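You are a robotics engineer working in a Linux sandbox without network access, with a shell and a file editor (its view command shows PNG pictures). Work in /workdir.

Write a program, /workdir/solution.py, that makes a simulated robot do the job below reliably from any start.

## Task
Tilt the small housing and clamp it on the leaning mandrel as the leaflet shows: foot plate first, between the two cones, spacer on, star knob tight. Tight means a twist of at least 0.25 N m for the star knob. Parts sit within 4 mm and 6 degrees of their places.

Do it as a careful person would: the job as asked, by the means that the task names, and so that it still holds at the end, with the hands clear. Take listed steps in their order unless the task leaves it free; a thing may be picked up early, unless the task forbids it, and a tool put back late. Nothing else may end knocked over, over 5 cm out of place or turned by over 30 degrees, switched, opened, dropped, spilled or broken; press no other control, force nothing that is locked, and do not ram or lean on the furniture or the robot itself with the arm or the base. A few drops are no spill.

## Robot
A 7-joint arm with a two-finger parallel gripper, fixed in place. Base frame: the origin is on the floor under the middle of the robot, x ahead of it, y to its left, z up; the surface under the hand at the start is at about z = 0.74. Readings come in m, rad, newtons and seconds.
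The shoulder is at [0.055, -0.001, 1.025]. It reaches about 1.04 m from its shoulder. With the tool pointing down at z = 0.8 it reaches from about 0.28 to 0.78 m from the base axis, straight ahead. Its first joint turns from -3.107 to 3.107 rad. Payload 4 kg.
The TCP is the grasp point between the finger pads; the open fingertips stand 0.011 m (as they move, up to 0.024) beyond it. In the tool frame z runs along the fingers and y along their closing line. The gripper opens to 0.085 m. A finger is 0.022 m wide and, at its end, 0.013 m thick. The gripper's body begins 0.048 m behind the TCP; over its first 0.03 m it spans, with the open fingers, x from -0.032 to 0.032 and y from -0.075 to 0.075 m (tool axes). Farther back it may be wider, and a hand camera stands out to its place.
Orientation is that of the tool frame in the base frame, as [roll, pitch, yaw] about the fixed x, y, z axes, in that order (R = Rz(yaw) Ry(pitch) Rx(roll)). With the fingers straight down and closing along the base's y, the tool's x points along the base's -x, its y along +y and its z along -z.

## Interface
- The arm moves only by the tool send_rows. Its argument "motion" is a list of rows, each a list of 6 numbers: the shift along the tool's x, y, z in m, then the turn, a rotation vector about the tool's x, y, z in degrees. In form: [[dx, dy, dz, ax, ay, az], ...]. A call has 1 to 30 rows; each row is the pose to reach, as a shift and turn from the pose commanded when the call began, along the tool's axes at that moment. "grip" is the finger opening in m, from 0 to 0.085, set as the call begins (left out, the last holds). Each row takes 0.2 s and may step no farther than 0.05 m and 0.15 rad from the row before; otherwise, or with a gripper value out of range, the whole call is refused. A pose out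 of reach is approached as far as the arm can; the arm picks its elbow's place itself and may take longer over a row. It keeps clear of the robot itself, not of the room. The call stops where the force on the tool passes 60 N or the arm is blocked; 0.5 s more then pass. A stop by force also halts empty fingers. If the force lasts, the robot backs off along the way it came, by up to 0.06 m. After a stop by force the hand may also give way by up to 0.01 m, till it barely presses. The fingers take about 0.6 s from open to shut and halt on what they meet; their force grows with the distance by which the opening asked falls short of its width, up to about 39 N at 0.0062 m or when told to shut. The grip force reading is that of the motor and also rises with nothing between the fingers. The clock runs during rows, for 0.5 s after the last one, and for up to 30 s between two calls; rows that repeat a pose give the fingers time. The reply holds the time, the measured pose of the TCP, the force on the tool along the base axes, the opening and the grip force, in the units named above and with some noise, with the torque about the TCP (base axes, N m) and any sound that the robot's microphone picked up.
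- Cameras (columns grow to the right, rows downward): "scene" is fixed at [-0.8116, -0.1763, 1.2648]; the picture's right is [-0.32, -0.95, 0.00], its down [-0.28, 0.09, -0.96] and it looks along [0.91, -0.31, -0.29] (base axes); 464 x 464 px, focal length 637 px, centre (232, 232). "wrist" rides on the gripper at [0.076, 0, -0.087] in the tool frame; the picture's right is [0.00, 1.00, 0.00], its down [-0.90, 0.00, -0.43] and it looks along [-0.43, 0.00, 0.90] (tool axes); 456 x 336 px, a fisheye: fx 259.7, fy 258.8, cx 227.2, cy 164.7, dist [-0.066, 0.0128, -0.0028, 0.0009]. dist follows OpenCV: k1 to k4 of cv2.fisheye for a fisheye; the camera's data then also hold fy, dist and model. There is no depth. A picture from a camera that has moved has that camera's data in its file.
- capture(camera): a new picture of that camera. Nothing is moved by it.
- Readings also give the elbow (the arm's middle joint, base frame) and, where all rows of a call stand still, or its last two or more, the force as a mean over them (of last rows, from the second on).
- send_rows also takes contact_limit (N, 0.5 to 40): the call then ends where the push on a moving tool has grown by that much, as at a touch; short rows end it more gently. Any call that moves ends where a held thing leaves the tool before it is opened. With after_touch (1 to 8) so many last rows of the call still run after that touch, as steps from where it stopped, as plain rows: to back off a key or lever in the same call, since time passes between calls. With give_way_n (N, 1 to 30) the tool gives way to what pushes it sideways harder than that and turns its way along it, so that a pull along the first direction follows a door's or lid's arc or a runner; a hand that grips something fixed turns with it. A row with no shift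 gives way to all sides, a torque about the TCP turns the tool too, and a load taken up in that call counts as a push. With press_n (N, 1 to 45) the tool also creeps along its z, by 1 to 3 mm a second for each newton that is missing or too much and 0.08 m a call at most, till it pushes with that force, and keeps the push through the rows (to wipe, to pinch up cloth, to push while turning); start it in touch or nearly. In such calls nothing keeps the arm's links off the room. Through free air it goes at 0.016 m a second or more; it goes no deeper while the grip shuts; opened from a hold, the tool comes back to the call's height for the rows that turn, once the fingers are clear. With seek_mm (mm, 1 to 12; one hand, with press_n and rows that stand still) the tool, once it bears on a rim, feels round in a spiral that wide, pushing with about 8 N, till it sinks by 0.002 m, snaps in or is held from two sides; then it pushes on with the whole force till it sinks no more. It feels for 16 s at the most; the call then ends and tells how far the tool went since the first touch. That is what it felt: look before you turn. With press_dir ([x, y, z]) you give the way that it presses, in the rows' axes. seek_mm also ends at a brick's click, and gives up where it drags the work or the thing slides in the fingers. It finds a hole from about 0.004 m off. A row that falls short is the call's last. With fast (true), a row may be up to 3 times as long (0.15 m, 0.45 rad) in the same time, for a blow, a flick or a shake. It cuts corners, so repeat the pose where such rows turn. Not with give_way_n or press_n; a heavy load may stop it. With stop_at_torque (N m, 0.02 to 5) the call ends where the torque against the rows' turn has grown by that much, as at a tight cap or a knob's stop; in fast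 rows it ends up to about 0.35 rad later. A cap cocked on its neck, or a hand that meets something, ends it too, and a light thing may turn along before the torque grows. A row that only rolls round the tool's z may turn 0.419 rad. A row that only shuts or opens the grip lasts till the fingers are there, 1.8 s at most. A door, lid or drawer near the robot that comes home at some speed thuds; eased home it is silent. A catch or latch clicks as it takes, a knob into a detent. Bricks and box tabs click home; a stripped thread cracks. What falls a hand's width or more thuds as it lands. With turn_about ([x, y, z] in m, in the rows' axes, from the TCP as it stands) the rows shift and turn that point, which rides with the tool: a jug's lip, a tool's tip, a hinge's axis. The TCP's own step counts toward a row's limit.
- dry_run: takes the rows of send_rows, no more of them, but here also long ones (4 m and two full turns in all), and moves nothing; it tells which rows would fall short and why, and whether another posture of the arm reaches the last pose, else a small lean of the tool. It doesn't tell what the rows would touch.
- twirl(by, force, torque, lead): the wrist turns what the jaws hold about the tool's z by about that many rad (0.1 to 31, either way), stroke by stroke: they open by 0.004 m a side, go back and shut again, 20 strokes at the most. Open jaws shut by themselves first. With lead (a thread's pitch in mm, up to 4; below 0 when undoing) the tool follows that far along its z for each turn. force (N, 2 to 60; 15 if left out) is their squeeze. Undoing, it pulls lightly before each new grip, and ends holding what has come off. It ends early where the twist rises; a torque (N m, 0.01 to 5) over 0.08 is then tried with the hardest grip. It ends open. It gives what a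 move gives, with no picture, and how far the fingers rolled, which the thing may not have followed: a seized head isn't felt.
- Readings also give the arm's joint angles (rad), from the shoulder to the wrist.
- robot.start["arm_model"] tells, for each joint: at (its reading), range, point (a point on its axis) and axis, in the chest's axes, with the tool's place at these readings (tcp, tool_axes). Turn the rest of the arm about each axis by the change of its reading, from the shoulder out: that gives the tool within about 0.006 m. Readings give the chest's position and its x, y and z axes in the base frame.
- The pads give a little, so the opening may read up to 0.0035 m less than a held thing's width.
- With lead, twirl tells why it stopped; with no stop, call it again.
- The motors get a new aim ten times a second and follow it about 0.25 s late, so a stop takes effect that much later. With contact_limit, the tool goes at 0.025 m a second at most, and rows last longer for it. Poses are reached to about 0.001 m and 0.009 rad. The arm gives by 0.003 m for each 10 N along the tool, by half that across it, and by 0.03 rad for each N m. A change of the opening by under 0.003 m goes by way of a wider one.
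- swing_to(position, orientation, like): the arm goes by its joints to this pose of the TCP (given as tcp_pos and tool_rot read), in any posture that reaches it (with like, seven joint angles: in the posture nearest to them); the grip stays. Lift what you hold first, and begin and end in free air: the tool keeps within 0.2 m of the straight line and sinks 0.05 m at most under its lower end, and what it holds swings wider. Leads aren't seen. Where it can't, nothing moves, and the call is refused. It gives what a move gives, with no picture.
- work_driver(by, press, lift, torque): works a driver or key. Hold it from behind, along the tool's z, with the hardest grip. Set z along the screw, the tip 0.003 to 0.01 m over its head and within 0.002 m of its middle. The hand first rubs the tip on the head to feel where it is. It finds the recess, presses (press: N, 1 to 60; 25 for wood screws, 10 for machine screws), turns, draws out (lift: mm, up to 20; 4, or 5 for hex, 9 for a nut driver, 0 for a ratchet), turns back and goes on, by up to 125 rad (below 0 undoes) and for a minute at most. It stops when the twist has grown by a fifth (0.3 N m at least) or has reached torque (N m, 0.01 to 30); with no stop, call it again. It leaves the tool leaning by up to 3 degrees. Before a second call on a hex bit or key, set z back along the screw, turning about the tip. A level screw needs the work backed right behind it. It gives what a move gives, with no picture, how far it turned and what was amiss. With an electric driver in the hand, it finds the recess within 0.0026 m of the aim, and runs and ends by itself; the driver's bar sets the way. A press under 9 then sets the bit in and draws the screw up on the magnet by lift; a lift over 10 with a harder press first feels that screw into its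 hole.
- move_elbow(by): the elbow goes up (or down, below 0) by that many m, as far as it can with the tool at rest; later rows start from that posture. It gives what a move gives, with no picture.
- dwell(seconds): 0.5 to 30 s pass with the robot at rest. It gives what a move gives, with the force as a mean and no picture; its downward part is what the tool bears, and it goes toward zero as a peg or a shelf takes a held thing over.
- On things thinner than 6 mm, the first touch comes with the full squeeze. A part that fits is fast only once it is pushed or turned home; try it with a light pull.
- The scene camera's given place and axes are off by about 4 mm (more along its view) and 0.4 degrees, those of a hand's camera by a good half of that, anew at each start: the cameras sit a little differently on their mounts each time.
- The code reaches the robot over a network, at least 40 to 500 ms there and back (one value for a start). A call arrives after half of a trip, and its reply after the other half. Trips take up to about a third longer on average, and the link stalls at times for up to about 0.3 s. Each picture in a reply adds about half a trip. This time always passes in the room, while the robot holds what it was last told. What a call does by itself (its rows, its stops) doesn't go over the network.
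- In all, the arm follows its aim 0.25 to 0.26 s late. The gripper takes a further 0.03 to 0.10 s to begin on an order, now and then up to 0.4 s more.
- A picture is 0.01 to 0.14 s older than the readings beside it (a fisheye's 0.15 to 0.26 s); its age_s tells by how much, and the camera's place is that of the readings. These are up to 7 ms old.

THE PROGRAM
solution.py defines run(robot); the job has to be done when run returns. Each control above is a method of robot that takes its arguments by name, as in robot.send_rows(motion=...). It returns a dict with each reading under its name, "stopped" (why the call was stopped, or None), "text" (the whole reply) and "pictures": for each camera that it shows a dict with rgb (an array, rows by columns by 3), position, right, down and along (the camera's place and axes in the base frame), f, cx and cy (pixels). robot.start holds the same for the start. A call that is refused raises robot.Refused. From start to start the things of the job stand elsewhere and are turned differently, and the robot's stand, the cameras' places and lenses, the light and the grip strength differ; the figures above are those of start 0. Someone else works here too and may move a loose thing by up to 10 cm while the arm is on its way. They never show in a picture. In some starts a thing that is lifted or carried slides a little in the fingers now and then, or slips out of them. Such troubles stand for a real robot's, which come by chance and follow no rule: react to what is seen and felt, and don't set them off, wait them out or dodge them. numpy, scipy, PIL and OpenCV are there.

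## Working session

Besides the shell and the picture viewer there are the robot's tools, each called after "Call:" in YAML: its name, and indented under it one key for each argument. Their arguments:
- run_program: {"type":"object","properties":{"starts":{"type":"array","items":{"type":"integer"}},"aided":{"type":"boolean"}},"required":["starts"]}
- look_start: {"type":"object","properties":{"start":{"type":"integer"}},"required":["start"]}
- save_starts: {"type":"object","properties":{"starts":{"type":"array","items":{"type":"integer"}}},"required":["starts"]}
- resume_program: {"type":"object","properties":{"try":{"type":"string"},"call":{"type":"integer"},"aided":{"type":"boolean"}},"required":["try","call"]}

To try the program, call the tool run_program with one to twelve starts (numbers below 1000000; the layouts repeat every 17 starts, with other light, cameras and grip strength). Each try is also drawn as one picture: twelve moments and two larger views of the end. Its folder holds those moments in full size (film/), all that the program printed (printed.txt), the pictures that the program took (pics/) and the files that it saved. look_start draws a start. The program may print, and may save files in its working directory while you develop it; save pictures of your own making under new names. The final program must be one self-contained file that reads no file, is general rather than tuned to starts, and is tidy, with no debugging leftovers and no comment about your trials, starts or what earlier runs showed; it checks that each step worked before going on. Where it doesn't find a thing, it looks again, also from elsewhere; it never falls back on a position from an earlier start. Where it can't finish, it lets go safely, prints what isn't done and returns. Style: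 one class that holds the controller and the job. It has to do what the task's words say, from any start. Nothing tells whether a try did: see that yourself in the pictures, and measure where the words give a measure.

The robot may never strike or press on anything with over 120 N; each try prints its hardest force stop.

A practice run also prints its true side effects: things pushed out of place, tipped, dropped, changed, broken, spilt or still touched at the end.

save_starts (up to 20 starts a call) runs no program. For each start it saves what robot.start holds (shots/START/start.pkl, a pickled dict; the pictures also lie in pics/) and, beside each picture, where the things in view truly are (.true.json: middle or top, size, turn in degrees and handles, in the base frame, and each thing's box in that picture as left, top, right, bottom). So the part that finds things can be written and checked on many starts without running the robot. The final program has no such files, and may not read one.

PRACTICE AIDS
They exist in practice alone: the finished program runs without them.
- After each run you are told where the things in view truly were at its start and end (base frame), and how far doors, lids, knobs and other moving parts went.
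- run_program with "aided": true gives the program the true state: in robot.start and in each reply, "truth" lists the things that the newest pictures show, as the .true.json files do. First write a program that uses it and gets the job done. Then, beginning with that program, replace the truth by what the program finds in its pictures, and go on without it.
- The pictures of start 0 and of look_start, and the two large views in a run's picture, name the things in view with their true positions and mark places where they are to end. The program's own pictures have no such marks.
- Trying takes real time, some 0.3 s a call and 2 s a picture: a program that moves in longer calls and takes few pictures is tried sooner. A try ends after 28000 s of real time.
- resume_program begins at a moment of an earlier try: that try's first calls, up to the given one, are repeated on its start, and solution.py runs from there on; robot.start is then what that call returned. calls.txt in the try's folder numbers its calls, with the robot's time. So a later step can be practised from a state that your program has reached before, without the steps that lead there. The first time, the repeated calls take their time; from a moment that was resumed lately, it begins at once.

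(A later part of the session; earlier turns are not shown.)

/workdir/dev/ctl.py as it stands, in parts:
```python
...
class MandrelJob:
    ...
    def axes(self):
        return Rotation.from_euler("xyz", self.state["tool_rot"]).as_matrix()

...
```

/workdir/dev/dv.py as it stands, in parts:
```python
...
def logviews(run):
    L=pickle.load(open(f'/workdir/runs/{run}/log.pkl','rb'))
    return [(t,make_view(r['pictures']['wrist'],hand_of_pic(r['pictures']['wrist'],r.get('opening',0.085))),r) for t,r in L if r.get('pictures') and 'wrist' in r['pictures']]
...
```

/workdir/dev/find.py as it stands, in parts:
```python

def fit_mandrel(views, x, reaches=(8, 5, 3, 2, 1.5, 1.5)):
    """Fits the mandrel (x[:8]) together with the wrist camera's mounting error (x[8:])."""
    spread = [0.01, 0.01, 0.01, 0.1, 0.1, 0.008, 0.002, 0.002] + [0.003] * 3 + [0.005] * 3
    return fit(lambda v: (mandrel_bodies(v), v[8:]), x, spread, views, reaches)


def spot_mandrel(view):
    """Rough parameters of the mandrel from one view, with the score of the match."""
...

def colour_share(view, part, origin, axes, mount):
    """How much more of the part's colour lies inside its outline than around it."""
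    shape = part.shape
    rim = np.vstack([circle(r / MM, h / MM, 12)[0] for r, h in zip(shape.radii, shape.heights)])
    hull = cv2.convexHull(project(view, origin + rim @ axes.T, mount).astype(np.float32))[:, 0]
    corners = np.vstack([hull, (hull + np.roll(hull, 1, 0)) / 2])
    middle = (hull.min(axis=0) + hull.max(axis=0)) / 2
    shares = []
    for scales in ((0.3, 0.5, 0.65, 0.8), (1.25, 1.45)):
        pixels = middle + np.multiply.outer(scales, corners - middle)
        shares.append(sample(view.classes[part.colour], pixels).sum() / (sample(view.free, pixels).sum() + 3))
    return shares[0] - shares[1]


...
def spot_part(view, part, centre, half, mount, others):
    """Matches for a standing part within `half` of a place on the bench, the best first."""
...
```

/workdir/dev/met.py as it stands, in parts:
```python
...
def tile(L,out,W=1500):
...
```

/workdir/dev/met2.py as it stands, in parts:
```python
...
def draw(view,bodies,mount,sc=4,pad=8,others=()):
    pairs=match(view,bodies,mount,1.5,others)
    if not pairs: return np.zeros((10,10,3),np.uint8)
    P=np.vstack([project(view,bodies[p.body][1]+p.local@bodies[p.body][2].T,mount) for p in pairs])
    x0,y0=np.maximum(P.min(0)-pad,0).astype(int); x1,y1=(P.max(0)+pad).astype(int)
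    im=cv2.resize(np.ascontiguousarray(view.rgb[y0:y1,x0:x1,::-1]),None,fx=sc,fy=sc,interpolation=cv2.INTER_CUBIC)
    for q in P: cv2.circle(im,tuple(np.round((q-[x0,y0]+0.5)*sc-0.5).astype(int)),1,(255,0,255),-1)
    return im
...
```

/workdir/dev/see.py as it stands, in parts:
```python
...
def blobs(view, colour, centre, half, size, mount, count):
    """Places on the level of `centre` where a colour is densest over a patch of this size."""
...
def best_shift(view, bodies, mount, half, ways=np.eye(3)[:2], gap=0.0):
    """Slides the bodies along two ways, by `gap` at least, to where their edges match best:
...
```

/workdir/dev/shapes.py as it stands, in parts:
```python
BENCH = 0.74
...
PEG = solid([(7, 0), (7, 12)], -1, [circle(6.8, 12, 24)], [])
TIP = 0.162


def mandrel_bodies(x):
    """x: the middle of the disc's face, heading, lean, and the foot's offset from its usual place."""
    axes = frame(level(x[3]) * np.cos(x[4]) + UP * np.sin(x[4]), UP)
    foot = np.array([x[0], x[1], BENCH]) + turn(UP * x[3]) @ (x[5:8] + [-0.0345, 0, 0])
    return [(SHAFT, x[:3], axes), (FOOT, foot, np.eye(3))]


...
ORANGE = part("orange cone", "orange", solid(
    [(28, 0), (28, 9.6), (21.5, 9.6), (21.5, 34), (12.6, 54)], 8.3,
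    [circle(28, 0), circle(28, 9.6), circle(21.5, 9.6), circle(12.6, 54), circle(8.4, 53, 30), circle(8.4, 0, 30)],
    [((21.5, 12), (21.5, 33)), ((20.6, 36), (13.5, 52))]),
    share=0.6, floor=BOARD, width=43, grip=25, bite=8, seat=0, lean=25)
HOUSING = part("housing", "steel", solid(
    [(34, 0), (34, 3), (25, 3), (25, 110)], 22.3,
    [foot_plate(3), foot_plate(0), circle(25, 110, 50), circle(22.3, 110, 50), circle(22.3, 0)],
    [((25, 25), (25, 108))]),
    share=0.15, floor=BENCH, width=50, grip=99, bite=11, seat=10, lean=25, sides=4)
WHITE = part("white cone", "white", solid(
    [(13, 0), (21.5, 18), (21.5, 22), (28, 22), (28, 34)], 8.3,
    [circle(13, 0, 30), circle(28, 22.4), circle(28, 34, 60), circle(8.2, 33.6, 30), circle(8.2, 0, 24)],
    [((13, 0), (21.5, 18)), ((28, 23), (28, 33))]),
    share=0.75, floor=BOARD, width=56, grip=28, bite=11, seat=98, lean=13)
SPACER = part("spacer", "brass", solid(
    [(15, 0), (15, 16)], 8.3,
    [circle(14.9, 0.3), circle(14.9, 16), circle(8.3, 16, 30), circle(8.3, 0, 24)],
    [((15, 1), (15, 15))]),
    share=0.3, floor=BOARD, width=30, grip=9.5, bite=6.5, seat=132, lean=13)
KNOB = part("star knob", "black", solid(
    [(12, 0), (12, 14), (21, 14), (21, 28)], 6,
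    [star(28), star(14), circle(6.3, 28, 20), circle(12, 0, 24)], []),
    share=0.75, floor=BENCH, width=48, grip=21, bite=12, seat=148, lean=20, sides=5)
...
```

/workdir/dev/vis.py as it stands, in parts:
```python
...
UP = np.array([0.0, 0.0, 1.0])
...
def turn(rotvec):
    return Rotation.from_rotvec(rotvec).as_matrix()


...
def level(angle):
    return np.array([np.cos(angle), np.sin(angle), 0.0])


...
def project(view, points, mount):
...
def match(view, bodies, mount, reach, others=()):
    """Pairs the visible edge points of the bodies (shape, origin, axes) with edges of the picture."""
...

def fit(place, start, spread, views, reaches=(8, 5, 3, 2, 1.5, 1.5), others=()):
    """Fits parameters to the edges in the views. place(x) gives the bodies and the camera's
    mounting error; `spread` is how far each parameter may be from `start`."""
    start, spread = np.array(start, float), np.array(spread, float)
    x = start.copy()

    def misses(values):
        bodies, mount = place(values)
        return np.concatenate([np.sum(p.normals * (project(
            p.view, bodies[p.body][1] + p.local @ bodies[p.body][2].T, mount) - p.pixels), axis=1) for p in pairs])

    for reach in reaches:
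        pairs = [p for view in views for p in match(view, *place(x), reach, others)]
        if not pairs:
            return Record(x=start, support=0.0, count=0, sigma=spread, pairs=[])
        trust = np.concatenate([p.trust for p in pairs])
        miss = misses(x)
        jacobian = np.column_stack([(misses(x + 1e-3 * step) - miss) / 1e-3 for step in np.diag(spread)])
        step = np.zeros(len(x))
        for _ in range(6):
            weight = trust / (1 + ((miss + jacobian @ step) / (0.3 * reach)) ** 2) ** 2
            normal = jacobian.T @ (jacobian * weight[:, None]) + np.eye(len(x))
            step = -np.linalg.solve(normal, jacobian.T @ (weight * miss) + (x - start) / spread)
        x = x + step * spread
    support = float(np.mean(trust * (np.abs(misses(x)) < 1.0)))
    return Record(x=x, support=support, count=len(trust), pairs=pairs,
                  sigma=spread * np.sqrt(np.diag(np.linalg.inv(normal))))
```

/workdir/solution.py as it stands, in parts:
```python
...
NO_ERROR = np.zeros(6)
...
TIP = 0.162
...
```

View /workdir/dev/a.png

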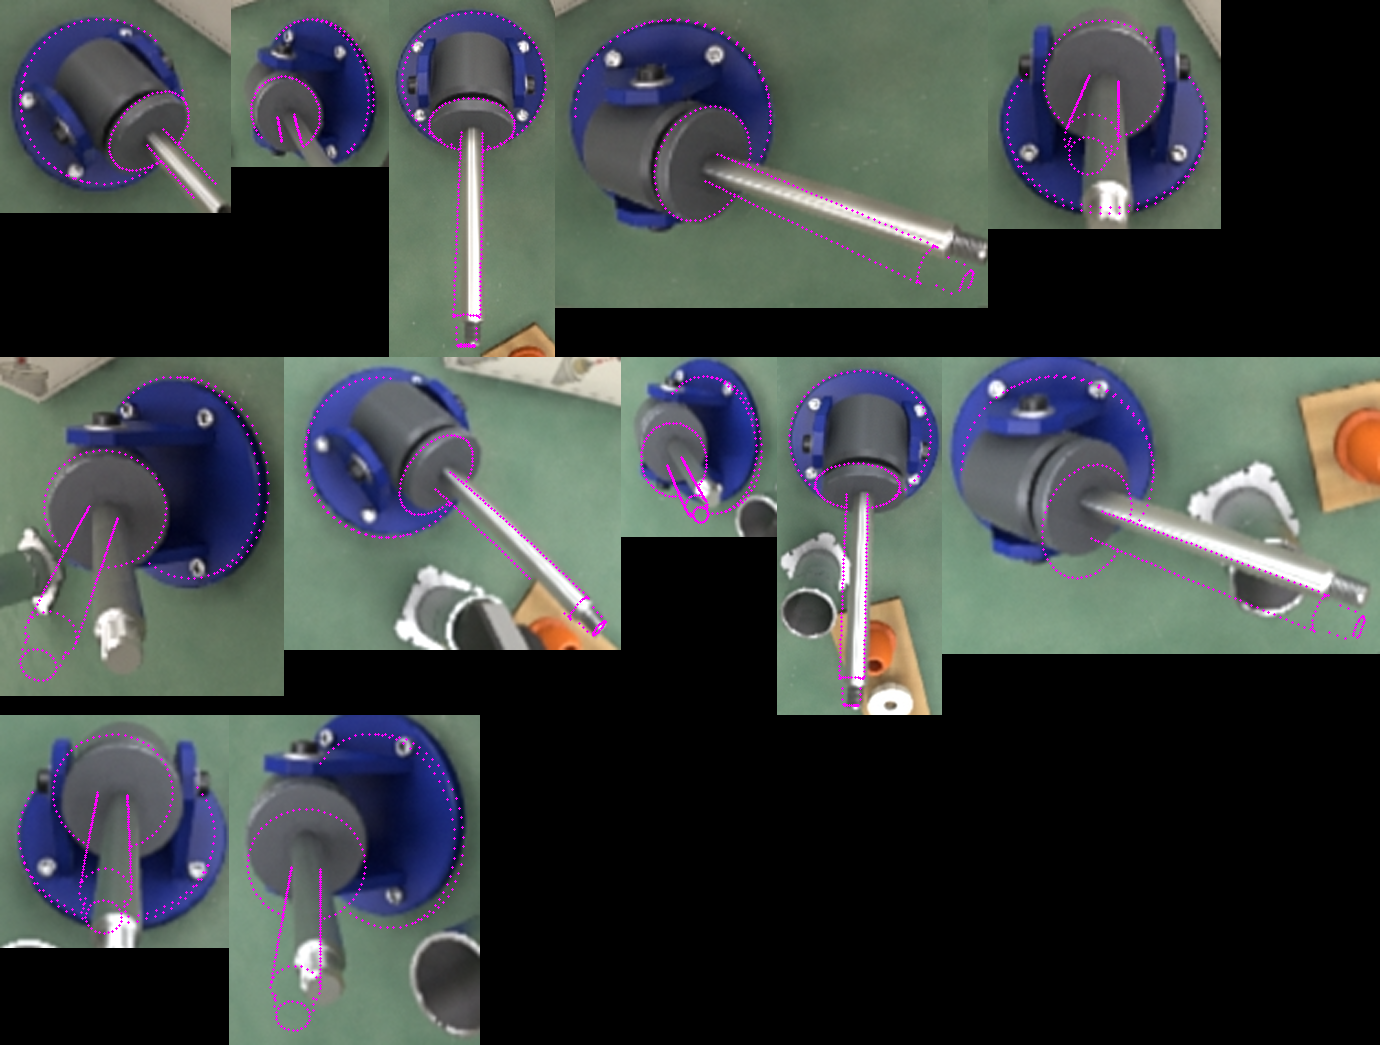

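```bash
cd /workdir/dev; cat > t6.py <<'E'
from dv import *
import time
L=[]
def show(r): 
    B=mandrel_bodies(r.x); print('  %.2f'%r.support,((B[0][1]+B[0][2][:,2]*TIP)*1e3).round(1),(r.x[:3]*1e3).round(1),np.degrees(r.x[3:5]).round(2),(r.x[5:]*1e3).round(1))
for s in (0,4,6,10,11,12):
    V=logviews(f'011_start{s}'); t0=time.time()
    sc,x0=spot_mandrel(V[1][1]); R=[]
    for dh in np.radians(np.arange(-8,8.1,2)):
        for lean in np.radians([35,40,45]):
            x=x0.copy(); x[3]+=dh; x[4]=lean; sc,sh=best_shift(V[1][1],mandrel_bodies(x),NO_ERROR,0.02); x[:3]+=sh
            R.append((sc,x))
    R.sort(key=lambda t:-t[0]); print(s,[(round(float(a),2),np.degrees(x[3:5]).round()) for a,x in R[:5]])
    F=sorted([fit_mandrel([V[1][1],V[2][1]],x,(4,3,2,1.5,1.5)) for _,x in R[:8]],key=lambda r:-r.support); print(np.array([r.support for r in F]),time.time()-t0)
    r=F[0]; show(r)
    for ks in ((1,2,5),(1,2,5,6),(1,2,3,4,5,6)):
        r=fit_mandrel([V[k][1] for k in ks],r.x); show(r)
    B=mandrel_bodies(r.x)
    for k in (4,5,6): L.append(draw(V[k][1],B,r.x[8:],sc=1.6))
tile(L,'a.png',1500)
E
python3 t6.py
```

```text
0 [(0.71, array([150.,  40.])), (0.68, array([154.,  35.])), (0.68, array([152.,  40.])), (0.68, array([148.,  40.])), (0.68, array([156.,  35.]))]
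[0.689 0.684 0.677 0.627 0.623 0.596 0.569 0.522] 0.9764046669006348
  0.69 [ 297.2 -562.1  945.6] [ 404.9 -624.   841.6] [150.08  39.94] [ 1.  -1.2  0.2 -0.5  1.5  0.2 -1.6 -2.9  0.7]
  0.70 [ 294.3 -560.2  945. ] [ 401.7 -622.1  840.7] [150.06  40.06] [ 1.5 -1.   0.3  0.7  3.1  2.2 -4.3 -2.5  3. ]
  0.71 [ 295.2 -560.   946. ] [ 403.1 -621.9  842.2] [150.17  39.86] [ 1.4 -1.   1.   0.2  1.8  1.4 -4.8 -3.5  1.6]
  0.65 [ 292.9 -558.8  947.9] [ 399.8 -621.   843.3] [149.81  40.19] [ 1.4 -0.3  2.6 -0.3  2.8  0.1 -7.7  0.3  5.6]
4 [(0.61, array([284.,  40.])), (0.61, array([286.,  40.])), (0.6, array([288.,  35.])), (0.6, array([282.,  45.])), (0.59, array([284.,  45.]))]
[0.612 0.607 0.6   0.542 0.518 0.494 0.462 0.428] 1.078892469406128
  0.61 [363.7 356.6 946.1] [331.8 475.6 840.8] [285.03  40.51] [ 0.3 -1.  -0.5  0.   1.2 -1.5  0.3  1.6 -0.5]
  0.62 [364.2 354.9 947.5] [331.9 474.4 842.9] [285.15  40.21] [ 0.7 -1.7 -0.9 -0.2  1.2 -1.7 -1.2  3.3 -1.5]
  0.58 [365.3 355.  947.7] [333.7 474.6 843.1] [284.77  40.21] [ 1.1 -1.8 -0.8  0.7  1.4 -3.2 -0.1  5.3 -0.4]
  0.56 [365.1 355.7 947.2] [332.9 475.3 842.8] [285.03  40.12] [ 0.2 -0.2 -0.5  1.1  1.  -2.5  0.5  1.4 -0.2]
6 [(0.68, array([286.,  40.])), (0.66, array([282.,  45.])), (0.63, array([284.,  40.])), (0.63, array([284.,  45.])), (0.62, array([290.,  35.]))]
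[0.533 0.531 0.496 0.479 0.476 0.475 0.441 0.405] 0.9523735046386719
  0.53 [431.9 425.7 946.2] [399.6 545.3 841.8] [285.07  40.11] [-1.  -1.7 -0.1  1.   2.1 -0.4 -1.7  0.9 -2.2]
  0.54 [435.3 425.7 944. ] [403.2 545.  839.2] [285.05  40.31] [-0.7 -2.8 -0.9  1.6 -0.3  0.  -4.2  4.5  1.8]
  0.50 [435.9 425.5 947.3] [403.6 544.9 842.6] [285.1   40.25] [-1.1 -2.8 -0.8  2.1 -1.9 -2.5 -6.8  4.3  2.1]
  0.48 [436.  424.  946.5] [404.9 543.2 841.3] [284.65  40.49] [-0.2 -1.8 -0.1  1.3  0.1 -2.8 -5.2  8.9  6.6]
10 [(0.4, array([240.,  45.])), (0.4, array([242.,  45.])), (0.39, array([242.,  40.])), (0.38, array([244.,  40.])), (0.37, array([238.,  45.]))]
[0.618 0.616 0.612 0.611 0.611 0.61  0.598 0.595] 0.9972367286682129
  0.62 [464.3  45.5 952.7] [517.3 152.9 843.6] [243.74  42.36] [-0.2 -0.  -0.7 -0.2  2.3 -1.7 -3.5 -1.6  0.8]
  0.62 [464.2  52.3 949.1] [523.1 155.8 839.2] [240.37  42.7 ] [ 0.4 -4.1 -0.6 -2.5 -0.8 -2.2  2.6 -1.9 -0.8]
  0.59 [464.   51.9 949.3] [523.3 155.3 839.6] [240.18  42.6 ] [-0.6 -4.4 -2.2 -2.5 -1.7 -2.3  0.2 -1.  -0. ]
  0.49 [462.2  51.  952.1] [522.  153.6 841.9] [239.77  42.85] [ 1.7 -1.2 -0.1 -4.4 -2.4 -3.8 -4.5  4.4  0.1]
11 [(0.68, array([240.,  40.])), (0.67, array([242.,  40.])), (0.66, array([236.,  45.])), (0.64, array([244.,  35.])), (0.64, array([238.,  45.]))]
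[0.598 0.588 0.583 0.574 0.571 0.559 0.551 0.501] 1.0463597774505615
  0.60 [604.    0.5 957.9] [668.3  99.  846.4] [236.86  43.47] [-0.2 -2.1  0.7  1.   1.   1.7 -1.4  1.4 -1.9]
  0.54 [603.3   2.8 957.5] [668.7 100.8 846.3] [236.33  43.34] [-0.1 -3.7  1.1 -1.2  1.4  1.8 -0.1  1.3 -4.3]
  0.49 [601.1   1.5 956.4] [668.7 100.  847.1] [235.52  42.47] [-0.2 -4.4  1.8 -1.3  2.4  1.7  2.2  2.6 -3. ]
  0.43 [600.8   3.9 956.1] [669.6  99.7 845. ] [234.31  43.29] [ 0.3 -4.5  1.7 -0.5  1.6  0.7  1.8  3.5 -1.9]
12 [(0.64, array([286.,  40.])), (0.61, array([284.,  45.])), (0.6, array([288.,  35.])), (0.59, array([284.,  40.])), (0.59, array([286.,  35.]))]
[0.662 0.631 0.614 0.604 0.474 0.465 0.461 0.457] 1.084984302520752
  0.66 [326.5 391.7 948.2] [292.3 510.1 843. ] [286.12  40.46] [-2.8 -0.3 -0.5  3.2  1.5 -1.3 -2.3  2.3 -5.5]
  0.65 [329.4 391.1 950.4] [296.9 510.7 846.1] [285.21  40.1 ] [-2.7 -0.2 -1.5  2.5 -0.9 -2.7 -0.8  5.7 -9. ]
  0.64 [329.4 390.9 948.4] [297.8 510.9 844.3] [284.76  40.02] [-1.5  0.3 -2.   2.2  0.3 -1.4  0.6  8.3 -6.5]
  0.61 [329.4 392.4 947. ] [296.7 512.1 842.8] [285.28  40.03] [-1.6  2.8 -2.9  2.8 -0.4 -1.2  2.3  5.4 -7.6]
```

View /workdir/dev/a.png

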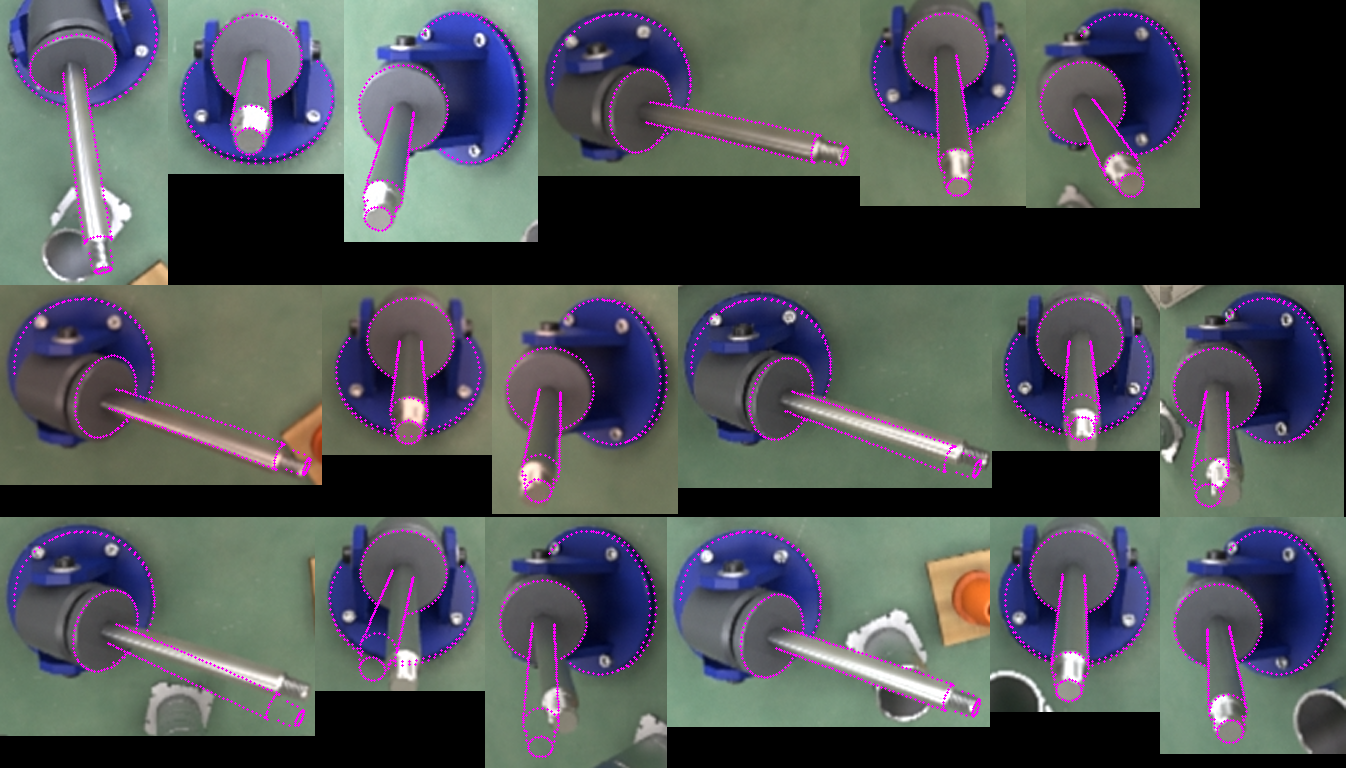

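```bash
cd /workdir/dev; python3 - <<'E'
s=open('find.py').read()
a=s.index('def fit_mandrel'); b=s.index('def colour_share')
s=s[:a]+'''def fit_mandrel(views, x, reaches=(5, 3, 2, 1.5, 1.5)):
    """Fits the mandrel (x[:8]) together with the wrist camera's mounting error (x[8:])."""
    usual = np.array([x[0], x[1], BENCH + 0.103, x[3], LEAN, 0, 0, 0, *NO_ERROR])
    spread = [0.01, 0.01, 0.0004, 0.1, 0.001] + [0.0004] * 3 + [0.001] * 3 + [0.002] * 3
    return fit(lambda v: (mandrel_bodies(v), v[8:]), x, spread, views, reaches, usual=usual)


def match_mandrel(view, foot, headings, half):
    """Rough parameters of the mandrel for each heading, with their scores, the best first."""
    found = []
    for heading in headings:
        x = np.array([*(foot + 0.0345 * level(heading))[:2], BENCH + 0.103, heading, LEAN, 0, 0, 0, *NO_ERROR])
        score, shift = best_shift(view, mandrel_bodies(x), NO_ERROR, half)
        x[:3] += shift
        found.append((score, x))
    return sorted(found, key=lambda pair: -pair[0])


def spot_mandrel(view):
    """The best match for the mandrel in one view: (score, parameters)."""
    seeds = blobs(view, "blue", UP * (BENCH + 0.02), 1.0, 0.1, NO_ERROR, 2)
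    found = [match_mandrel(view, seed, np.radians(np.arange(0, 360, 6)), 0.045)[0] for seed in seeds]
    return max(found, key=lambda pair: pair[0], default=(0.0, None))


def place_mandrel(views, rough):
    """The best of several fits around a rough match."""
    foot = mandrel_bodies(rough)[1][1]
    starts = [x for view in views for _, x in match_mandrel(view, foot, rough[3] + np.radians(np.arange(-12, 13, 2)), 0.03)[:4]]
    return max((fit_mandrel(views, x) for x in starts), key=lambda result: result.support)


'''+s[b:]
open('find.py','w').write(s)
s=open('shapes.py').read().replace("TIP = 0.162\n","TIP = 0.162\nLEAN = np.radians(40)\n"); open('shapes.py','w').write(s)
s=open('vis.py').read()
s=s.replace("def fit(place, start, spread, views, reaches=(8, 5, 3, 2, 1.5, 1.5), others=()):","def fit(place, start, spread, views, reaches, others=(), usual=0.0):")
s=s.replace("may be from `start`.","may be from `usual`.").replace("(x - start) / spread","(x - usual) / spread")
open('vis.py','w').write(s)
E
cat > t6.py <<'E'
from dv import *
import time
N={'orange cone':ORANGE,'small housing':HOUSING,'white cone':WHITE,'brass spacer':SPACER,'star knob':KNOB}
L=[]
def show(r): 
    B=mandrel_bodies(r.x); print('  %.2f'%r.support,((B[0][1]+B[0][2][:,2]*TIP)*1e3).round(1),(r.x[:3]*1e3).round(1),np.degrees(r.x[3:5]).round(2),(r.x[5:]*1e3).round(1))
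for s in (0,4,6,10,11,12):
    V=logviews(f'011_start{s}'); t0=time.time(); T={}
    for t,v,r in V:
        for th in r.get('truth',[]): T[th['name']]=th
    sc,x0=spot_mandrel(V[1][1]); r=place_mandrel([V[1][1],V[2][1]],x0); print(s,sc,time.time()-t0); show(r)
    for ks in ((1,2,5),(1,2,5,6),(1,2,3,4,5,6)):
        r=fit_mandrel([V[k][1] for k in ks],r.x); show(r); E=[]
        for t,v,_ in V[7:]:
            p=N[t]; c=np.array([*T[t]['centre'][:2],p.floor]); f=spot_part(v,p,c,0.05,r.x[8:],mandrel_bodies(r.x))
            if f: E.append(((f[0].origin-c)@v.axes[:,:2]*1e3).round(1))
        print('         ',*E)
    B=mandrel_bodies(r.x)
    print('    per view',[round(float(np.mean(np.concatenate([p.trust*(np.abs(np.sum(p.normals*(project(p.view,B[p.body][1]+p.local@B[p.body][2].T,r.x[8:])-p.pixels),1))<1) for p in r.pairs if p.view is V[k][1]]))),2) for k in range(1,7)])
    for k in (4,5,6): L.append(draw(V[k][1],B,r.x[8:],sc=1.6))
tile(L,'a.png',1500)
E
python3 t6.py
```

```text
0 0.72664315 1.2004978656768799
  0.70 [ 295.8 -563.2  947. ] [ 403.7 -624.5  842.9] [150.41  40.  ] [-0.  -0.1 -0.  -0.3  0.7 -0.8 -1.3 -1.7  0.9]
  0.69 [ 294.4 -560.3  947.2] [ 402.1 -621.9  843.1] [150.26  40.  ] [ 0.1 -0.1 -0.1  0.7  2.   0.6 -4.  -3.3  0.9]
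          [ 0.5 -2.7] [-0.  -0.9] [0.6 0.2] [ 1.2 -1.6] [-0.1 -2. ]
  0.69 [ 294.2 -559.5  947. ] [ 401.9 -621.3  842.9] [150.13  39.99] [ 0.  -0.  -0.  -0.1  2.5  0.8 -4.2 -2.1  1.4]
          [ 0.5 -4.3] [-0.6 -0.4] [0.  0.8] [ 0.6 -1.1] [-0.5 -1.5]
  0.63 [ 294.1 -559.3  947.1] [ 401.5 -621.3  843. ] [149.99  40.  ] [-0.   0.2 -0.  -0.3  2.7 -0.  -3.  -0.5  0.3]
          [-0.1 -0.8] [-0.5 -0.4] [0.1 0.7] [ 0.6 -1.2] [-0.3 -1.9]
    per view [0.65, 0.69, 0.37, 0.64, 0.7, 0.71]
4 0.5813488 1.3251993656158447
  0.59 [364.1 355.5 947. ] [331.2 475.2 842.9] [285.4   40.01] [ 0.  -0.  -0.1  0.7  0.8 -1.1 -1.2 -0.2 -1.4]
  0.60 [364.2 355.6 947. ] [331.4 475.3 842.9] [285.34  40.01] [ 0.1  0.  -0.1  0.6  0.7 -1.1 -0.9  0.  -1.5]
          [-0.1 -0.4] [-0.4 -1.1] [-0.3 -2.4] [-0.8 -1.1] [-0.9 -0.2]
  0.56 [364.6 355.7 947. ] [332.2 475.5 842.9] [285.14  40.01] [ 0.1  0.1 -0.   1.1  0.7 -1.5 -0.2 -0.1 -0.4]
          [ 0.5 -1.1] [ 0.1 -1.3] [ 0.2 -2.5] [-0.3 -1.3] [-0.4 -0.4]
  0.56 [364.8 355.8 947. ] [332.4 475.6 842.9] [285.12  40.  ] [ 0.1  0.1 -0.   1.3  0.7 -1.2 -0.7 -0.7  0. ]
          [ 0.5 -0.9] [ 0.2 -1.2] [ 0.2 -2.5] [-0.2 -1.2] [-0.3 -0.3]
    per view [0.58, 0.57, 0.54, 0.59, 0.64, 0.45]
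6 0.64716816 0.8159000873565674
  0.49 [432.6 427.1 947. ] [399.8 546.8 842.9] [285.32  40.  ] [-0.1 -0.  -0.   0.7  0.5 -0.6 -0.8  1.2 -1.5]
  0.51 [434.7 424.3 947. ] [402.6 544.2 842.9] [285.02  40.  ] [-0.1  0.   0.1  1.   0.2  0.1 -0.8  2.3 -1.1]
          [0.  0.8] [-1.2  0.6] [-1.   1.3] [0.4 0.7] [0.4 0.8]
  0.47 [435.7 426.  947.1] [403.2 545.8 842.9] [285.17  39.99] [-0.1  0.1  0.   2.2 -0.8 -0.5 -0.   2.3  1.4]
          [ 1.3 -0.4] [ 0.1 -0.5] [0.2 0.2] [ 1.6 -0.4] [ 1.6 -0.3]
  0.45 [435.6 425.9 947.3] [402.7 545.5 843.1] [285.34  40.  ] [ 0.   0.1  0.1  2.2 -0.8 -0.3 -0.2  2.2  0.7]
          [ 1.2 -0.4] [-0.  -0.6] [0.1 0.2] [ 1.5 -0.4] [ 1.5 -0.3]
    per view [0.46, 0.46, 0.41, 0.35, 0.55, 0.45]
10 0.35658458 0.9288923740386963
  0.62 [453.4  43.1 947.1] [520.2 147.8 843. ] [237.44  40.  ] [-0.2 -0.1  0.1  0.1 -0.4  0.3  0.5  0.8 -0.2]
  0.45 [454.5  43.  947.1] [520.8 147.9 843. ] [237.72  40.  ] [-0.2 -0.   0.1 -0.1 -0.5  0.5  0.7  0.6 -0. ]
          [0.4 1.4] [ 4. -0.] [ 3.2 -0.1] [ 2.2 -1.2] [ 1.8 -0.2]
  0.48 [456.7  42.3 947.2] [521.5 148.2 843.1] [238.57  39.99] [-0.2 -0.   0.2  0.3 -0.7 -0.   1.6  0.1  0.5]
          [ 0.7 -0.1] [ 4.3 -0.4] [ 3.4 -0.5] [ 2.4 -1.6] [ 2.  -0.6]
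  0.52 [459.3  41.8 947.3] [521.5 149.2 843.2] [239.92  39.99] [-0.   0.1  0.1 -0.4 -0.7  0.3  1.2 -0.3  0.7]
          [-0.3  0.8] [ 3.5 -0.3] [ 2.7 -0.4] [ 1.7 -1.5] [ 1.2 -0.5]
    per view [0.41, 0.79, 0.4, 0.59, 0.37, 0.62]
11 0.6758481 0.704735279083252
  0.58 [609.8  -7.9 947.3] [672.7  99.1 843.2] [239.57  40.01] [-0.  -0.1  0.   0.4 -0.7  1.2  1.1  1.4 -0.8]
  0.55 [609.2  -5.7 947.3] [671.3 101.7 843.1] [239.95  40.01] [ 0.1 -0.1 -0.   0.2  0.5  0.3 -0.1  0.4 -1.8]
          [ 0.3 -0.9] [ 1.3 -1.6] [ 0.8 -1.6] [3.7 2. ]
  0.60 [608.9  -5.3 947.5] [670.7 102.2 843.3] [240.12  40.02] [ 0.1 -0.  -0.  -0.1  0.2  0.8 -0.4 -0.3 -3.1]
          [-0.2 -1. ] [ 0.8 -1.7] [ 0.3 -1.8] [-0.  -0.3]
  0.49 [608.9  -5.2 947.6] [671.  102.2 843.4] [239.96  40.02] [ 0.2 -0.   0.  -0.4  0.1  0.8 -0.5 -0.2 -3.4]
          [-0.5 -1.2] [ 0.5 -1.8] [ 0. -2.] [-0.3 -0.4]
    per view [0.54, 0.58, 0.23, 0.25, 0.67, 0.64]
12 0.57825816 0.688023567199707
  0.62 [327.8 394.4 947. ] [295.3 514.2 842.9] [285.2  40. ] [ 0.  -0.   0.   1.4  0.1 -0.5  0.3  2.  -2.9]
  0.63 [329.4 391.4 947.1] [297.3 511.3 843. ] [284.98  40.  ] [-0.2  0.   0.   2.9  0.2  0.9 -1.4  4.  -1.2]
          [ 0.6 -1. ] [-0.1 -0.6] [ 0.3 -0.5] [0.4 0.4] [0.5 0.2]
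  0.62 [329.4 392.  947.4] [297.4 511.9 843.3] [284.96  40.  ] [-0.2  0.   0.   3.3 -0.5  0.2 -1.6  3.  -1.2]
          [ 0.6 -1.6] [-0.1 -1.3] [ 0.5 -1.2] [ 0.7 -0.3] [ 0.7 -0.5]
  0.61 [328.9 392.6 946.9] [296.7 512.4 842.8] [285.07  39.99] [-0.2  0.1  0.1  3.  -0.8 -1.1  0.7  3.3 -2.6]
          [ 0.2 -2.7] [-0.4 -2.4] [ 0.2 -1.9] [ 0.3 -1.1] [ 0.4 -1.2]
    per view [0.51, 0.72, 0.54, 0.54, 0.7, 0.65]
```

View /workdir/dev/a.png

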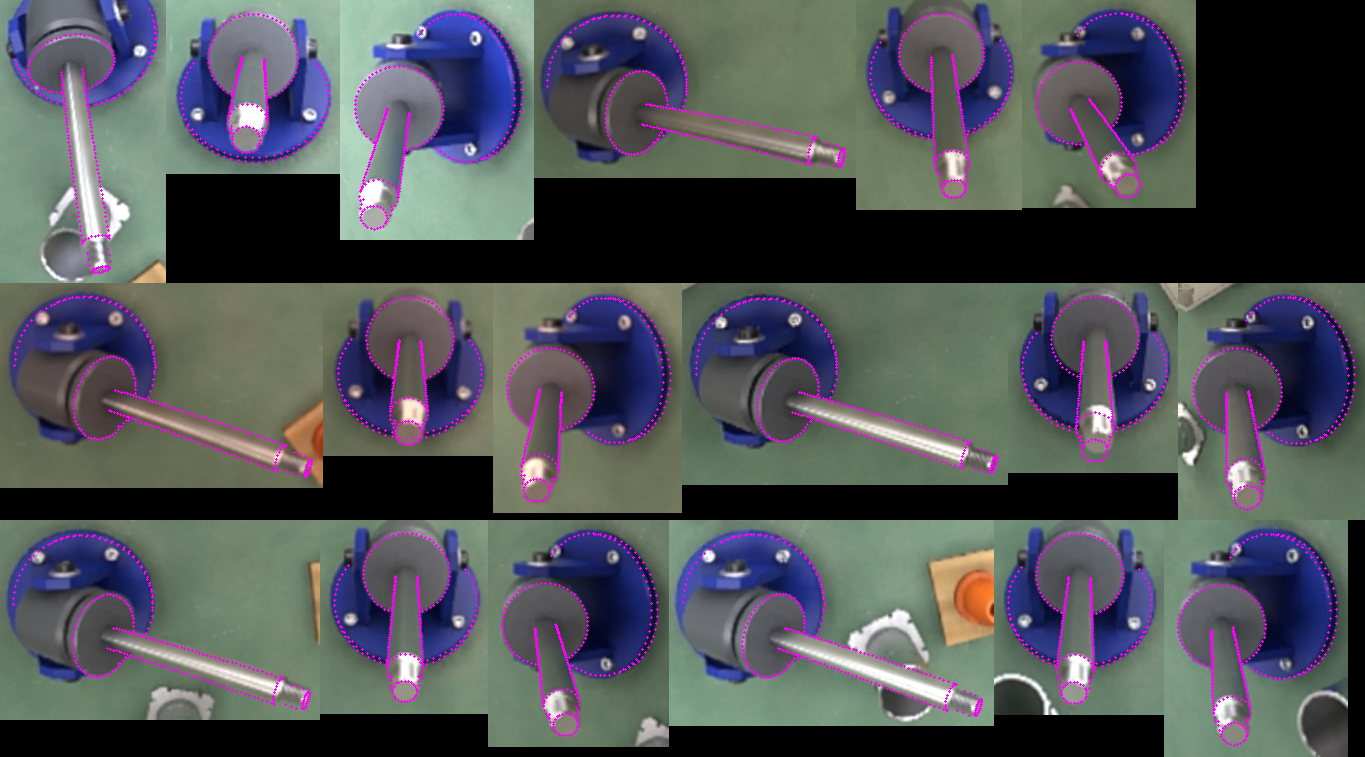

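```bash
cd /workdir/dev; cat > t7.py <<'E'
from dv import *
import copy
N={'orange cone':ORANGE,'small housing':HOUSING,'white cone':WHITE,'brass spacer':SPACER,'star knob':KNOB}
for s in (10,11,6):
    V=logviews(f'011_start{s}'); T={}
    for t,v,r in V:
        for th in r.get('truth',[]): T[th['name']]=th
    if s==10: print({k:v for k,v in V[3][2]['pictures']['wrist'].items() if k!='rgb'})
    sc,x0=spot_mandrel(V[1][1]); r=place_mandrel([V[1][1],V[2][1]],x0)
    for _ in range(3): r=fit_mandrel([V[k][1] for k in (1,2,3,4,5,6)],r.x)
    x=list(r.x); sp=[.01,.01,.002,.1,.01,.002,.002,.002]+[.002]*3+[.004]*3
    for n,p in N.items():
        c=np.array([*T[n]['centre'][:2],p.floor]); best=max((f for t,v,_ in V[1:] for f in spot_part(v,p,c,0.03,r.x[8:],mandrel_bodies(r.x))[:1]),key=lambda f:f.merit*(np.linalg.norm(f.origin-c)<0.01))
        x+=[*c,np.arctan2(best.axes[1,0],best.axes[0,0])]; sp+=[1e-4,1e-4,1e-4,0.1]
    x=np.array(x); u=x.copy(); u[8:14]=0
    def B(x): return mandrel_bodies(x)+[(p.shape,x[14+4*i:17+4*i],turn(UP*x[17+4*i])) for i,p in enumerate(N.values())]
    VV=[v for t,v,_ in V[1:]]
    r=fit(lambda x:(B(x),x[8:14]),x,sp,VV,(6,4,3,3,2,2,1.5,1.5),usual=u)
    print(s,r.support,(r.x[:3]*1e3).round(1),np.degrees(r.x[3:5]).round(2),(r.x[5:14]*1e3).round(1)); print('   parts',((r.x-u)[14:].reshape(-1,4)[:,:3]*1e3).round(1).ravel())
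    b=B(r.x)
    for k,(t,v,q) in enumerate(V):
        f=fit(lambda m:(b,m),r.x[8:14],[.002]*3+[.005]*3,[v],(4,3,2,1.5,1.5),usual=r.x[8:14])
        tgt=np.array([0,0.02,0.25]); d=f.x-r.x[8:14]
        print('   ',k,t[:7],'%.2f'%f.support,f.count,(d*1e3).round(1),'at25cm',((d[:3]+np.cross(d[3:],tgt))*1e3).round(1),q['pictures']['wrist'].get('age_s'),np.array(q['joint angles']).round(1))
E
python3 t7.py
```

```text
{'position': array([0.545, 0.192, 1.145]), 'right': array([ 0.864, -0.503,  0.001]), 'down': array([-0.454, -0.78 ,  0.43 ]), 'along': array([-0.215, -0.372, -0.903]), 'f': 259.7, 'cx': 227.2, 'cy': 164.7, 'fy': 258.8, 'dist': array([-0.066,  0.013, -0.003,  0.001]), 'model': 'fisheye', 'age_s': 0.17}
10 0.6684108376502991 [521.3 151.3 844.3] [240.17  39.98] [ 0.4  1.1  1.2 -2.4  0.2 -0.7  0.1  0.1  1.4]
   parts [ 0.   0.   0.  -0.  -0.  -0.   0.  -0.  -0.   0.1 -0.  -0.  -0.   0.  -0. ]
    0 start 0.84 949 [-0.6  0.7  0.9 -2.9 -0.4  2.4] at25cm [-0.8  1.4  0.8] 0.19 [-0.8  0.   0.   1.4 -0.   1.7 -2.3]
    1 around 0.76 511 [ 0.2 -1.5  1.1  1.1 -0.5 -0.6] at25cm [ 0.1 -1.8  1.1] 0.187 [-0.3 -0.  -0.8  1.7  0.   0.9 -0.1]
    2 around 0.87 730 [ 0.5  0.5 -0.1 -0.   0.5  0.7] at25cm [ 0.7  0.5 -0.1] 0.169 [-1.  -0.  -0.6  1.8 -0.1  0.9  0.1]
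    3 mandrel 0.75 725 [ 0.8 -0.2 -0.4  1.2 -0.4  1.9] at25cm [ 0.7 -0.5 -0.3] 0.17 [-0.3  0.5 -0.9  1.3  0.4  1.5  0.4]
    4 mandrel 0.78 852 [ 0.6 -0.8  0.7 -2.7 -1.5  1.9] at25cm [ 0.2 -0.1  0.6] 0.162 [-0.1  0.5 -0.6  1.3  0.3  1.5 -0.9]
    5 mandrel 0.79 476 [-0.1 -0.3  1.9 -2.4  0.2 -2.3] at25cm [-0.   0.3  1.8] 0.16 [-1.5  0.7 -1.4  2.1 -0.2  0.6  1.5]
    6 mandrel 0.75 487 [-1.6 -1.3  1.8 -0.2  6.6 -0.9] at25cm [ 0.1 -1.2  1.8] 0.175 [-1.3  0.5 -1.   2.1 -0.7  0.8  0.5]
    7 small h 0.61 384 [ 1.8  0.1 -1.7  2.6 -0.1  0.8] at25cm [ 1.8 -0.6 -1.6] 0.165 [ 0.4  0.9 -0.8  1.1  0.6  1.4 -0.8]
    8 orange  0.73 280 [-1.5 -0.6  0.  -0.1 -1.  -2.7] at25cm [-1.7 -0.6  0. ] 0.172 [-0.8  0.5 -0.5  1.9  0.3  0.8 -1.2]
    9 white c 0.75 464 [-0.4 -0.1 -1.4  4.4 -1.  -0.6] at25cm [-0.7 -1.2 -1.3] 0.178 [-0.8  0.6 -0.4  1.8  0.3  0.8 -1.2]
    10 brass s 0.83 376 [ 0.4  0.6 -0.8  1.9 -3.3  0.4] at25cm [-0.4  0.2 -0.8] 0.174 [-0.9  0.7 -0.4  1.6  0.3  0.9 -1. ]
    11 star kn 0.79 125 [ 0.8 -0.5 -0.9 -0.3 -2.1  0.1] at25cm [ 0.3 -0.4 -0.9] 0.186 [-0.6  1.  -0.6  1.   0.6  1.3  0. ]
11 0.7185333967208862 [669.6 100.4 846. ] [240.04  39.92] [-1.   0.5 -0.7 -0.7  2.9  2.2  6.1  1.4 -4.7]
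   parts [-0.1 -0.2 -0.  -0.   0.1  0.1  0.1  0.  -0.  -0.  -0.   0.   0.  -0.   0. ]
    0 start 0.84 817 [-0.6  0.6 -0.9 -2.3  2.5  1.3] at25cm [ 0.1  1.2 -1. ] 0.247 [-2.3 -0.7 -1.4  1.6 -0.7  1.7 -2.2]
    1 around 0.79 909 [ 0.5 -0.1 -1.2 -0.6 -1.8 -1.4] at25cm [ 0.1 -0.  -1.2] 0.224 [-1.9  0.  -2.3  1.8  0.   0.9 -0. ]
    2 around 0.78 939 [-0.3  0.6  1.   0.8 -0.2  0.7] at25cm [-0.3  0.4  1. ] 0.244 [-2.4 -0.  -1.8  1.7 -0.1  0.9  0.2]
    3 mandrel 0.71 704 [-1.8 -2.1 -1.4  0.2  5.3  2.9] at25cm [-0.6 -2.2 -1.4] 0.233 [-2.8 -0.9 -2.4  0.6 -0.5  1.8  1.1]
    4 mandrel 0.73 938 [ 0.   0.7  0.4 -1.8  0.1 -1.1] at25cm [0.  1.1 0.3] 0.238 [-2.9 -0.9 -2.2  0.5 -0.7  1.9 -0.3]
    5 mandrel 0.67 447 [-0.4 -0.3  0.7 -1.4  1.5  1. ] at25cm [-0.   0.   0.7] 0.235 [-3.1 -0.8 -2.   1.6 -1.4  1.8  2.3]
    6 mandrel 0.64 564 [-0.1 -0.9  0.2 -1.2  1.5 -4. ] at25cm [ 0.4 -0.6  0.2] 0.245 [-3.  -0.9 -1.9  1.6 -1.4  1.9  0.7]
    7 small h 0.76 348 [ 0.6 -0.2 -0.4 -0.3 -0.7  1. ] at25cm [ 0.5 -0.1 -0.4] 0.254 [-2.2 -1.1 -1.5  1.6 -1.1  1.6 -0.3]
    8 orange  0.86 457 [-0.4 -0.  -0.7 -0.9  1.5  0.7] at25cm [-0.1  0.2 -0.7] 0.231 [-2.7 -1.  -1.8  1.6 -1.   1.4  0.5]
    9 white c 0.76 411 [ 0.4 -0.2 -0.4 -1.9 -2.3 -0.1] at25cm [-0.2  0.3 -0.4] 0.253 [-2.9 -1.  -1.8  1.6 -1.   1.3  0.8]
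    10 brass s 0.83 694 [-0.8  0.5  0.8  1.2 -1.1  3.9] at25cm [-1.1  0.2  0.8] 0.23 [-3.1 -0.9 -1.5  1.2 -1.   1.8  0.8]
    11 star kn 0.82 696 [0.  1.6 0.8 0.5 0.5 4.1] at25cm [0.1 1.5 0.8] 0.228 [-3.1 -0.9 -1.5  1.2 -1.   1.8  0.8]
6 0.6256205439567566 [402.7 544.7 844.4] [285.27  39.92] [-0.8  2.5 -0.7  1.5 -1.8 -2.9 -6.5  4.5  1.3]
   parts [ 0.   0.  -0.   0.  -0.1  0.   0.   0.1  0.   0.  -0.   0.  -0.  -0.1 -0. ]
    0 start 0.74 813 [ 0.3 -1.7 -0.8 -0.2  1.  -2.9] at25cm [ 0.6 -1.7 -0.8] 0.223 [ 1.3  0.1 -0.   1.5  0.   1.5  1.8]
    1 around 0.66 862 [ 0.4  1.2  0.   2.7 -0.1  1.4] at25cm [0.4 0.5 0.1] 0.209 [ 1.5  0.   0.3  1.7  0.1  0.9 -0.2]
    2 around 0.74 730 [ 0.2  0.5 -0.8 -1.2 -0.   1.5] at25cm [ 0.1  0.7 -0.9] 0.226 [ 1.  -0.1  0.6  1.8  0.1  0.9 -0.1]
    3 mandrel 0.67 932 [-0.3 -0.4 -0.8 -0.4  2.7  3.4] at25cm [ 0.3 -0.3 -0.8] 0.206 [ 1.   0.9  0.2  0.4 -0.2  1.8  0.9]
    4 mandrel 0.67 971 [-0.8 -0.1  1.1  1.4  1.3  0.4] at25cm [-0.5 -0.4  1.2] 0.228 [ 1.   0.9  0.4  0.4 -0.4  1.9 -0.5]
    5 mandrel 0.59 476 [-0.1 -0.   0.7  1.  -0.2 -1.5] at25cm [-0.1 -0.3  0.8] 0.227 [ 0.2  0.6 -0.2  1.7 -1.   1.1  2.1]
    6 mandrel 0.60 630 [-0.3 -0.5 -0.2  1.8  1.5 -2. ] at25cm [ 0.1 -0.9 -0.2] 0.206 [ 0.4  0.6  0.1  1.7 -1.1  1.2  0.6]
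    7 small h 0.78 316 [-1.5  1.1 -0.3  0.6  2.9 -0.8] at25cm [-0.8  1.  -0.3] 0.234 [ 1.4  0.6  0.2  1.5 -0.1  1.1 -0.6]
    8 orange  0.75 309 [ 0.6  0.7  0.7  0.3 -1.9  2.3] at25cm [0.1 0.6 0.7] 0.224 [ 1.1  0.5  0.5  1.8 -0.3  0.9 -0.8]
    9 white c 0.72 346 [-0.3  0.1 -0.2  4.   2.9  1.1] at25cm [ 0.4 -0.9 -0.1] 0.208 [ 0.8  0.6  0.3  1.7 -0.2  0.9  0. ]
    10 brass s 0.76 270 [-1.2  0.6 -1.4  2.2 -0.3  1.7] at25cm [-1.3  0.1 -1.3] 0.211 [ 0.6  0.7  0.3  1.6 -0.2  0.9  0.4]
    11 star kn 0.80 211 [-1.3  0.5 -0.   0.9  1.9  0.6] at25cm [-0.8  0.3 -0. ] 0.228 [ 0.8  1.   0.4  1.  -0.3  1.2 -0.1]
```

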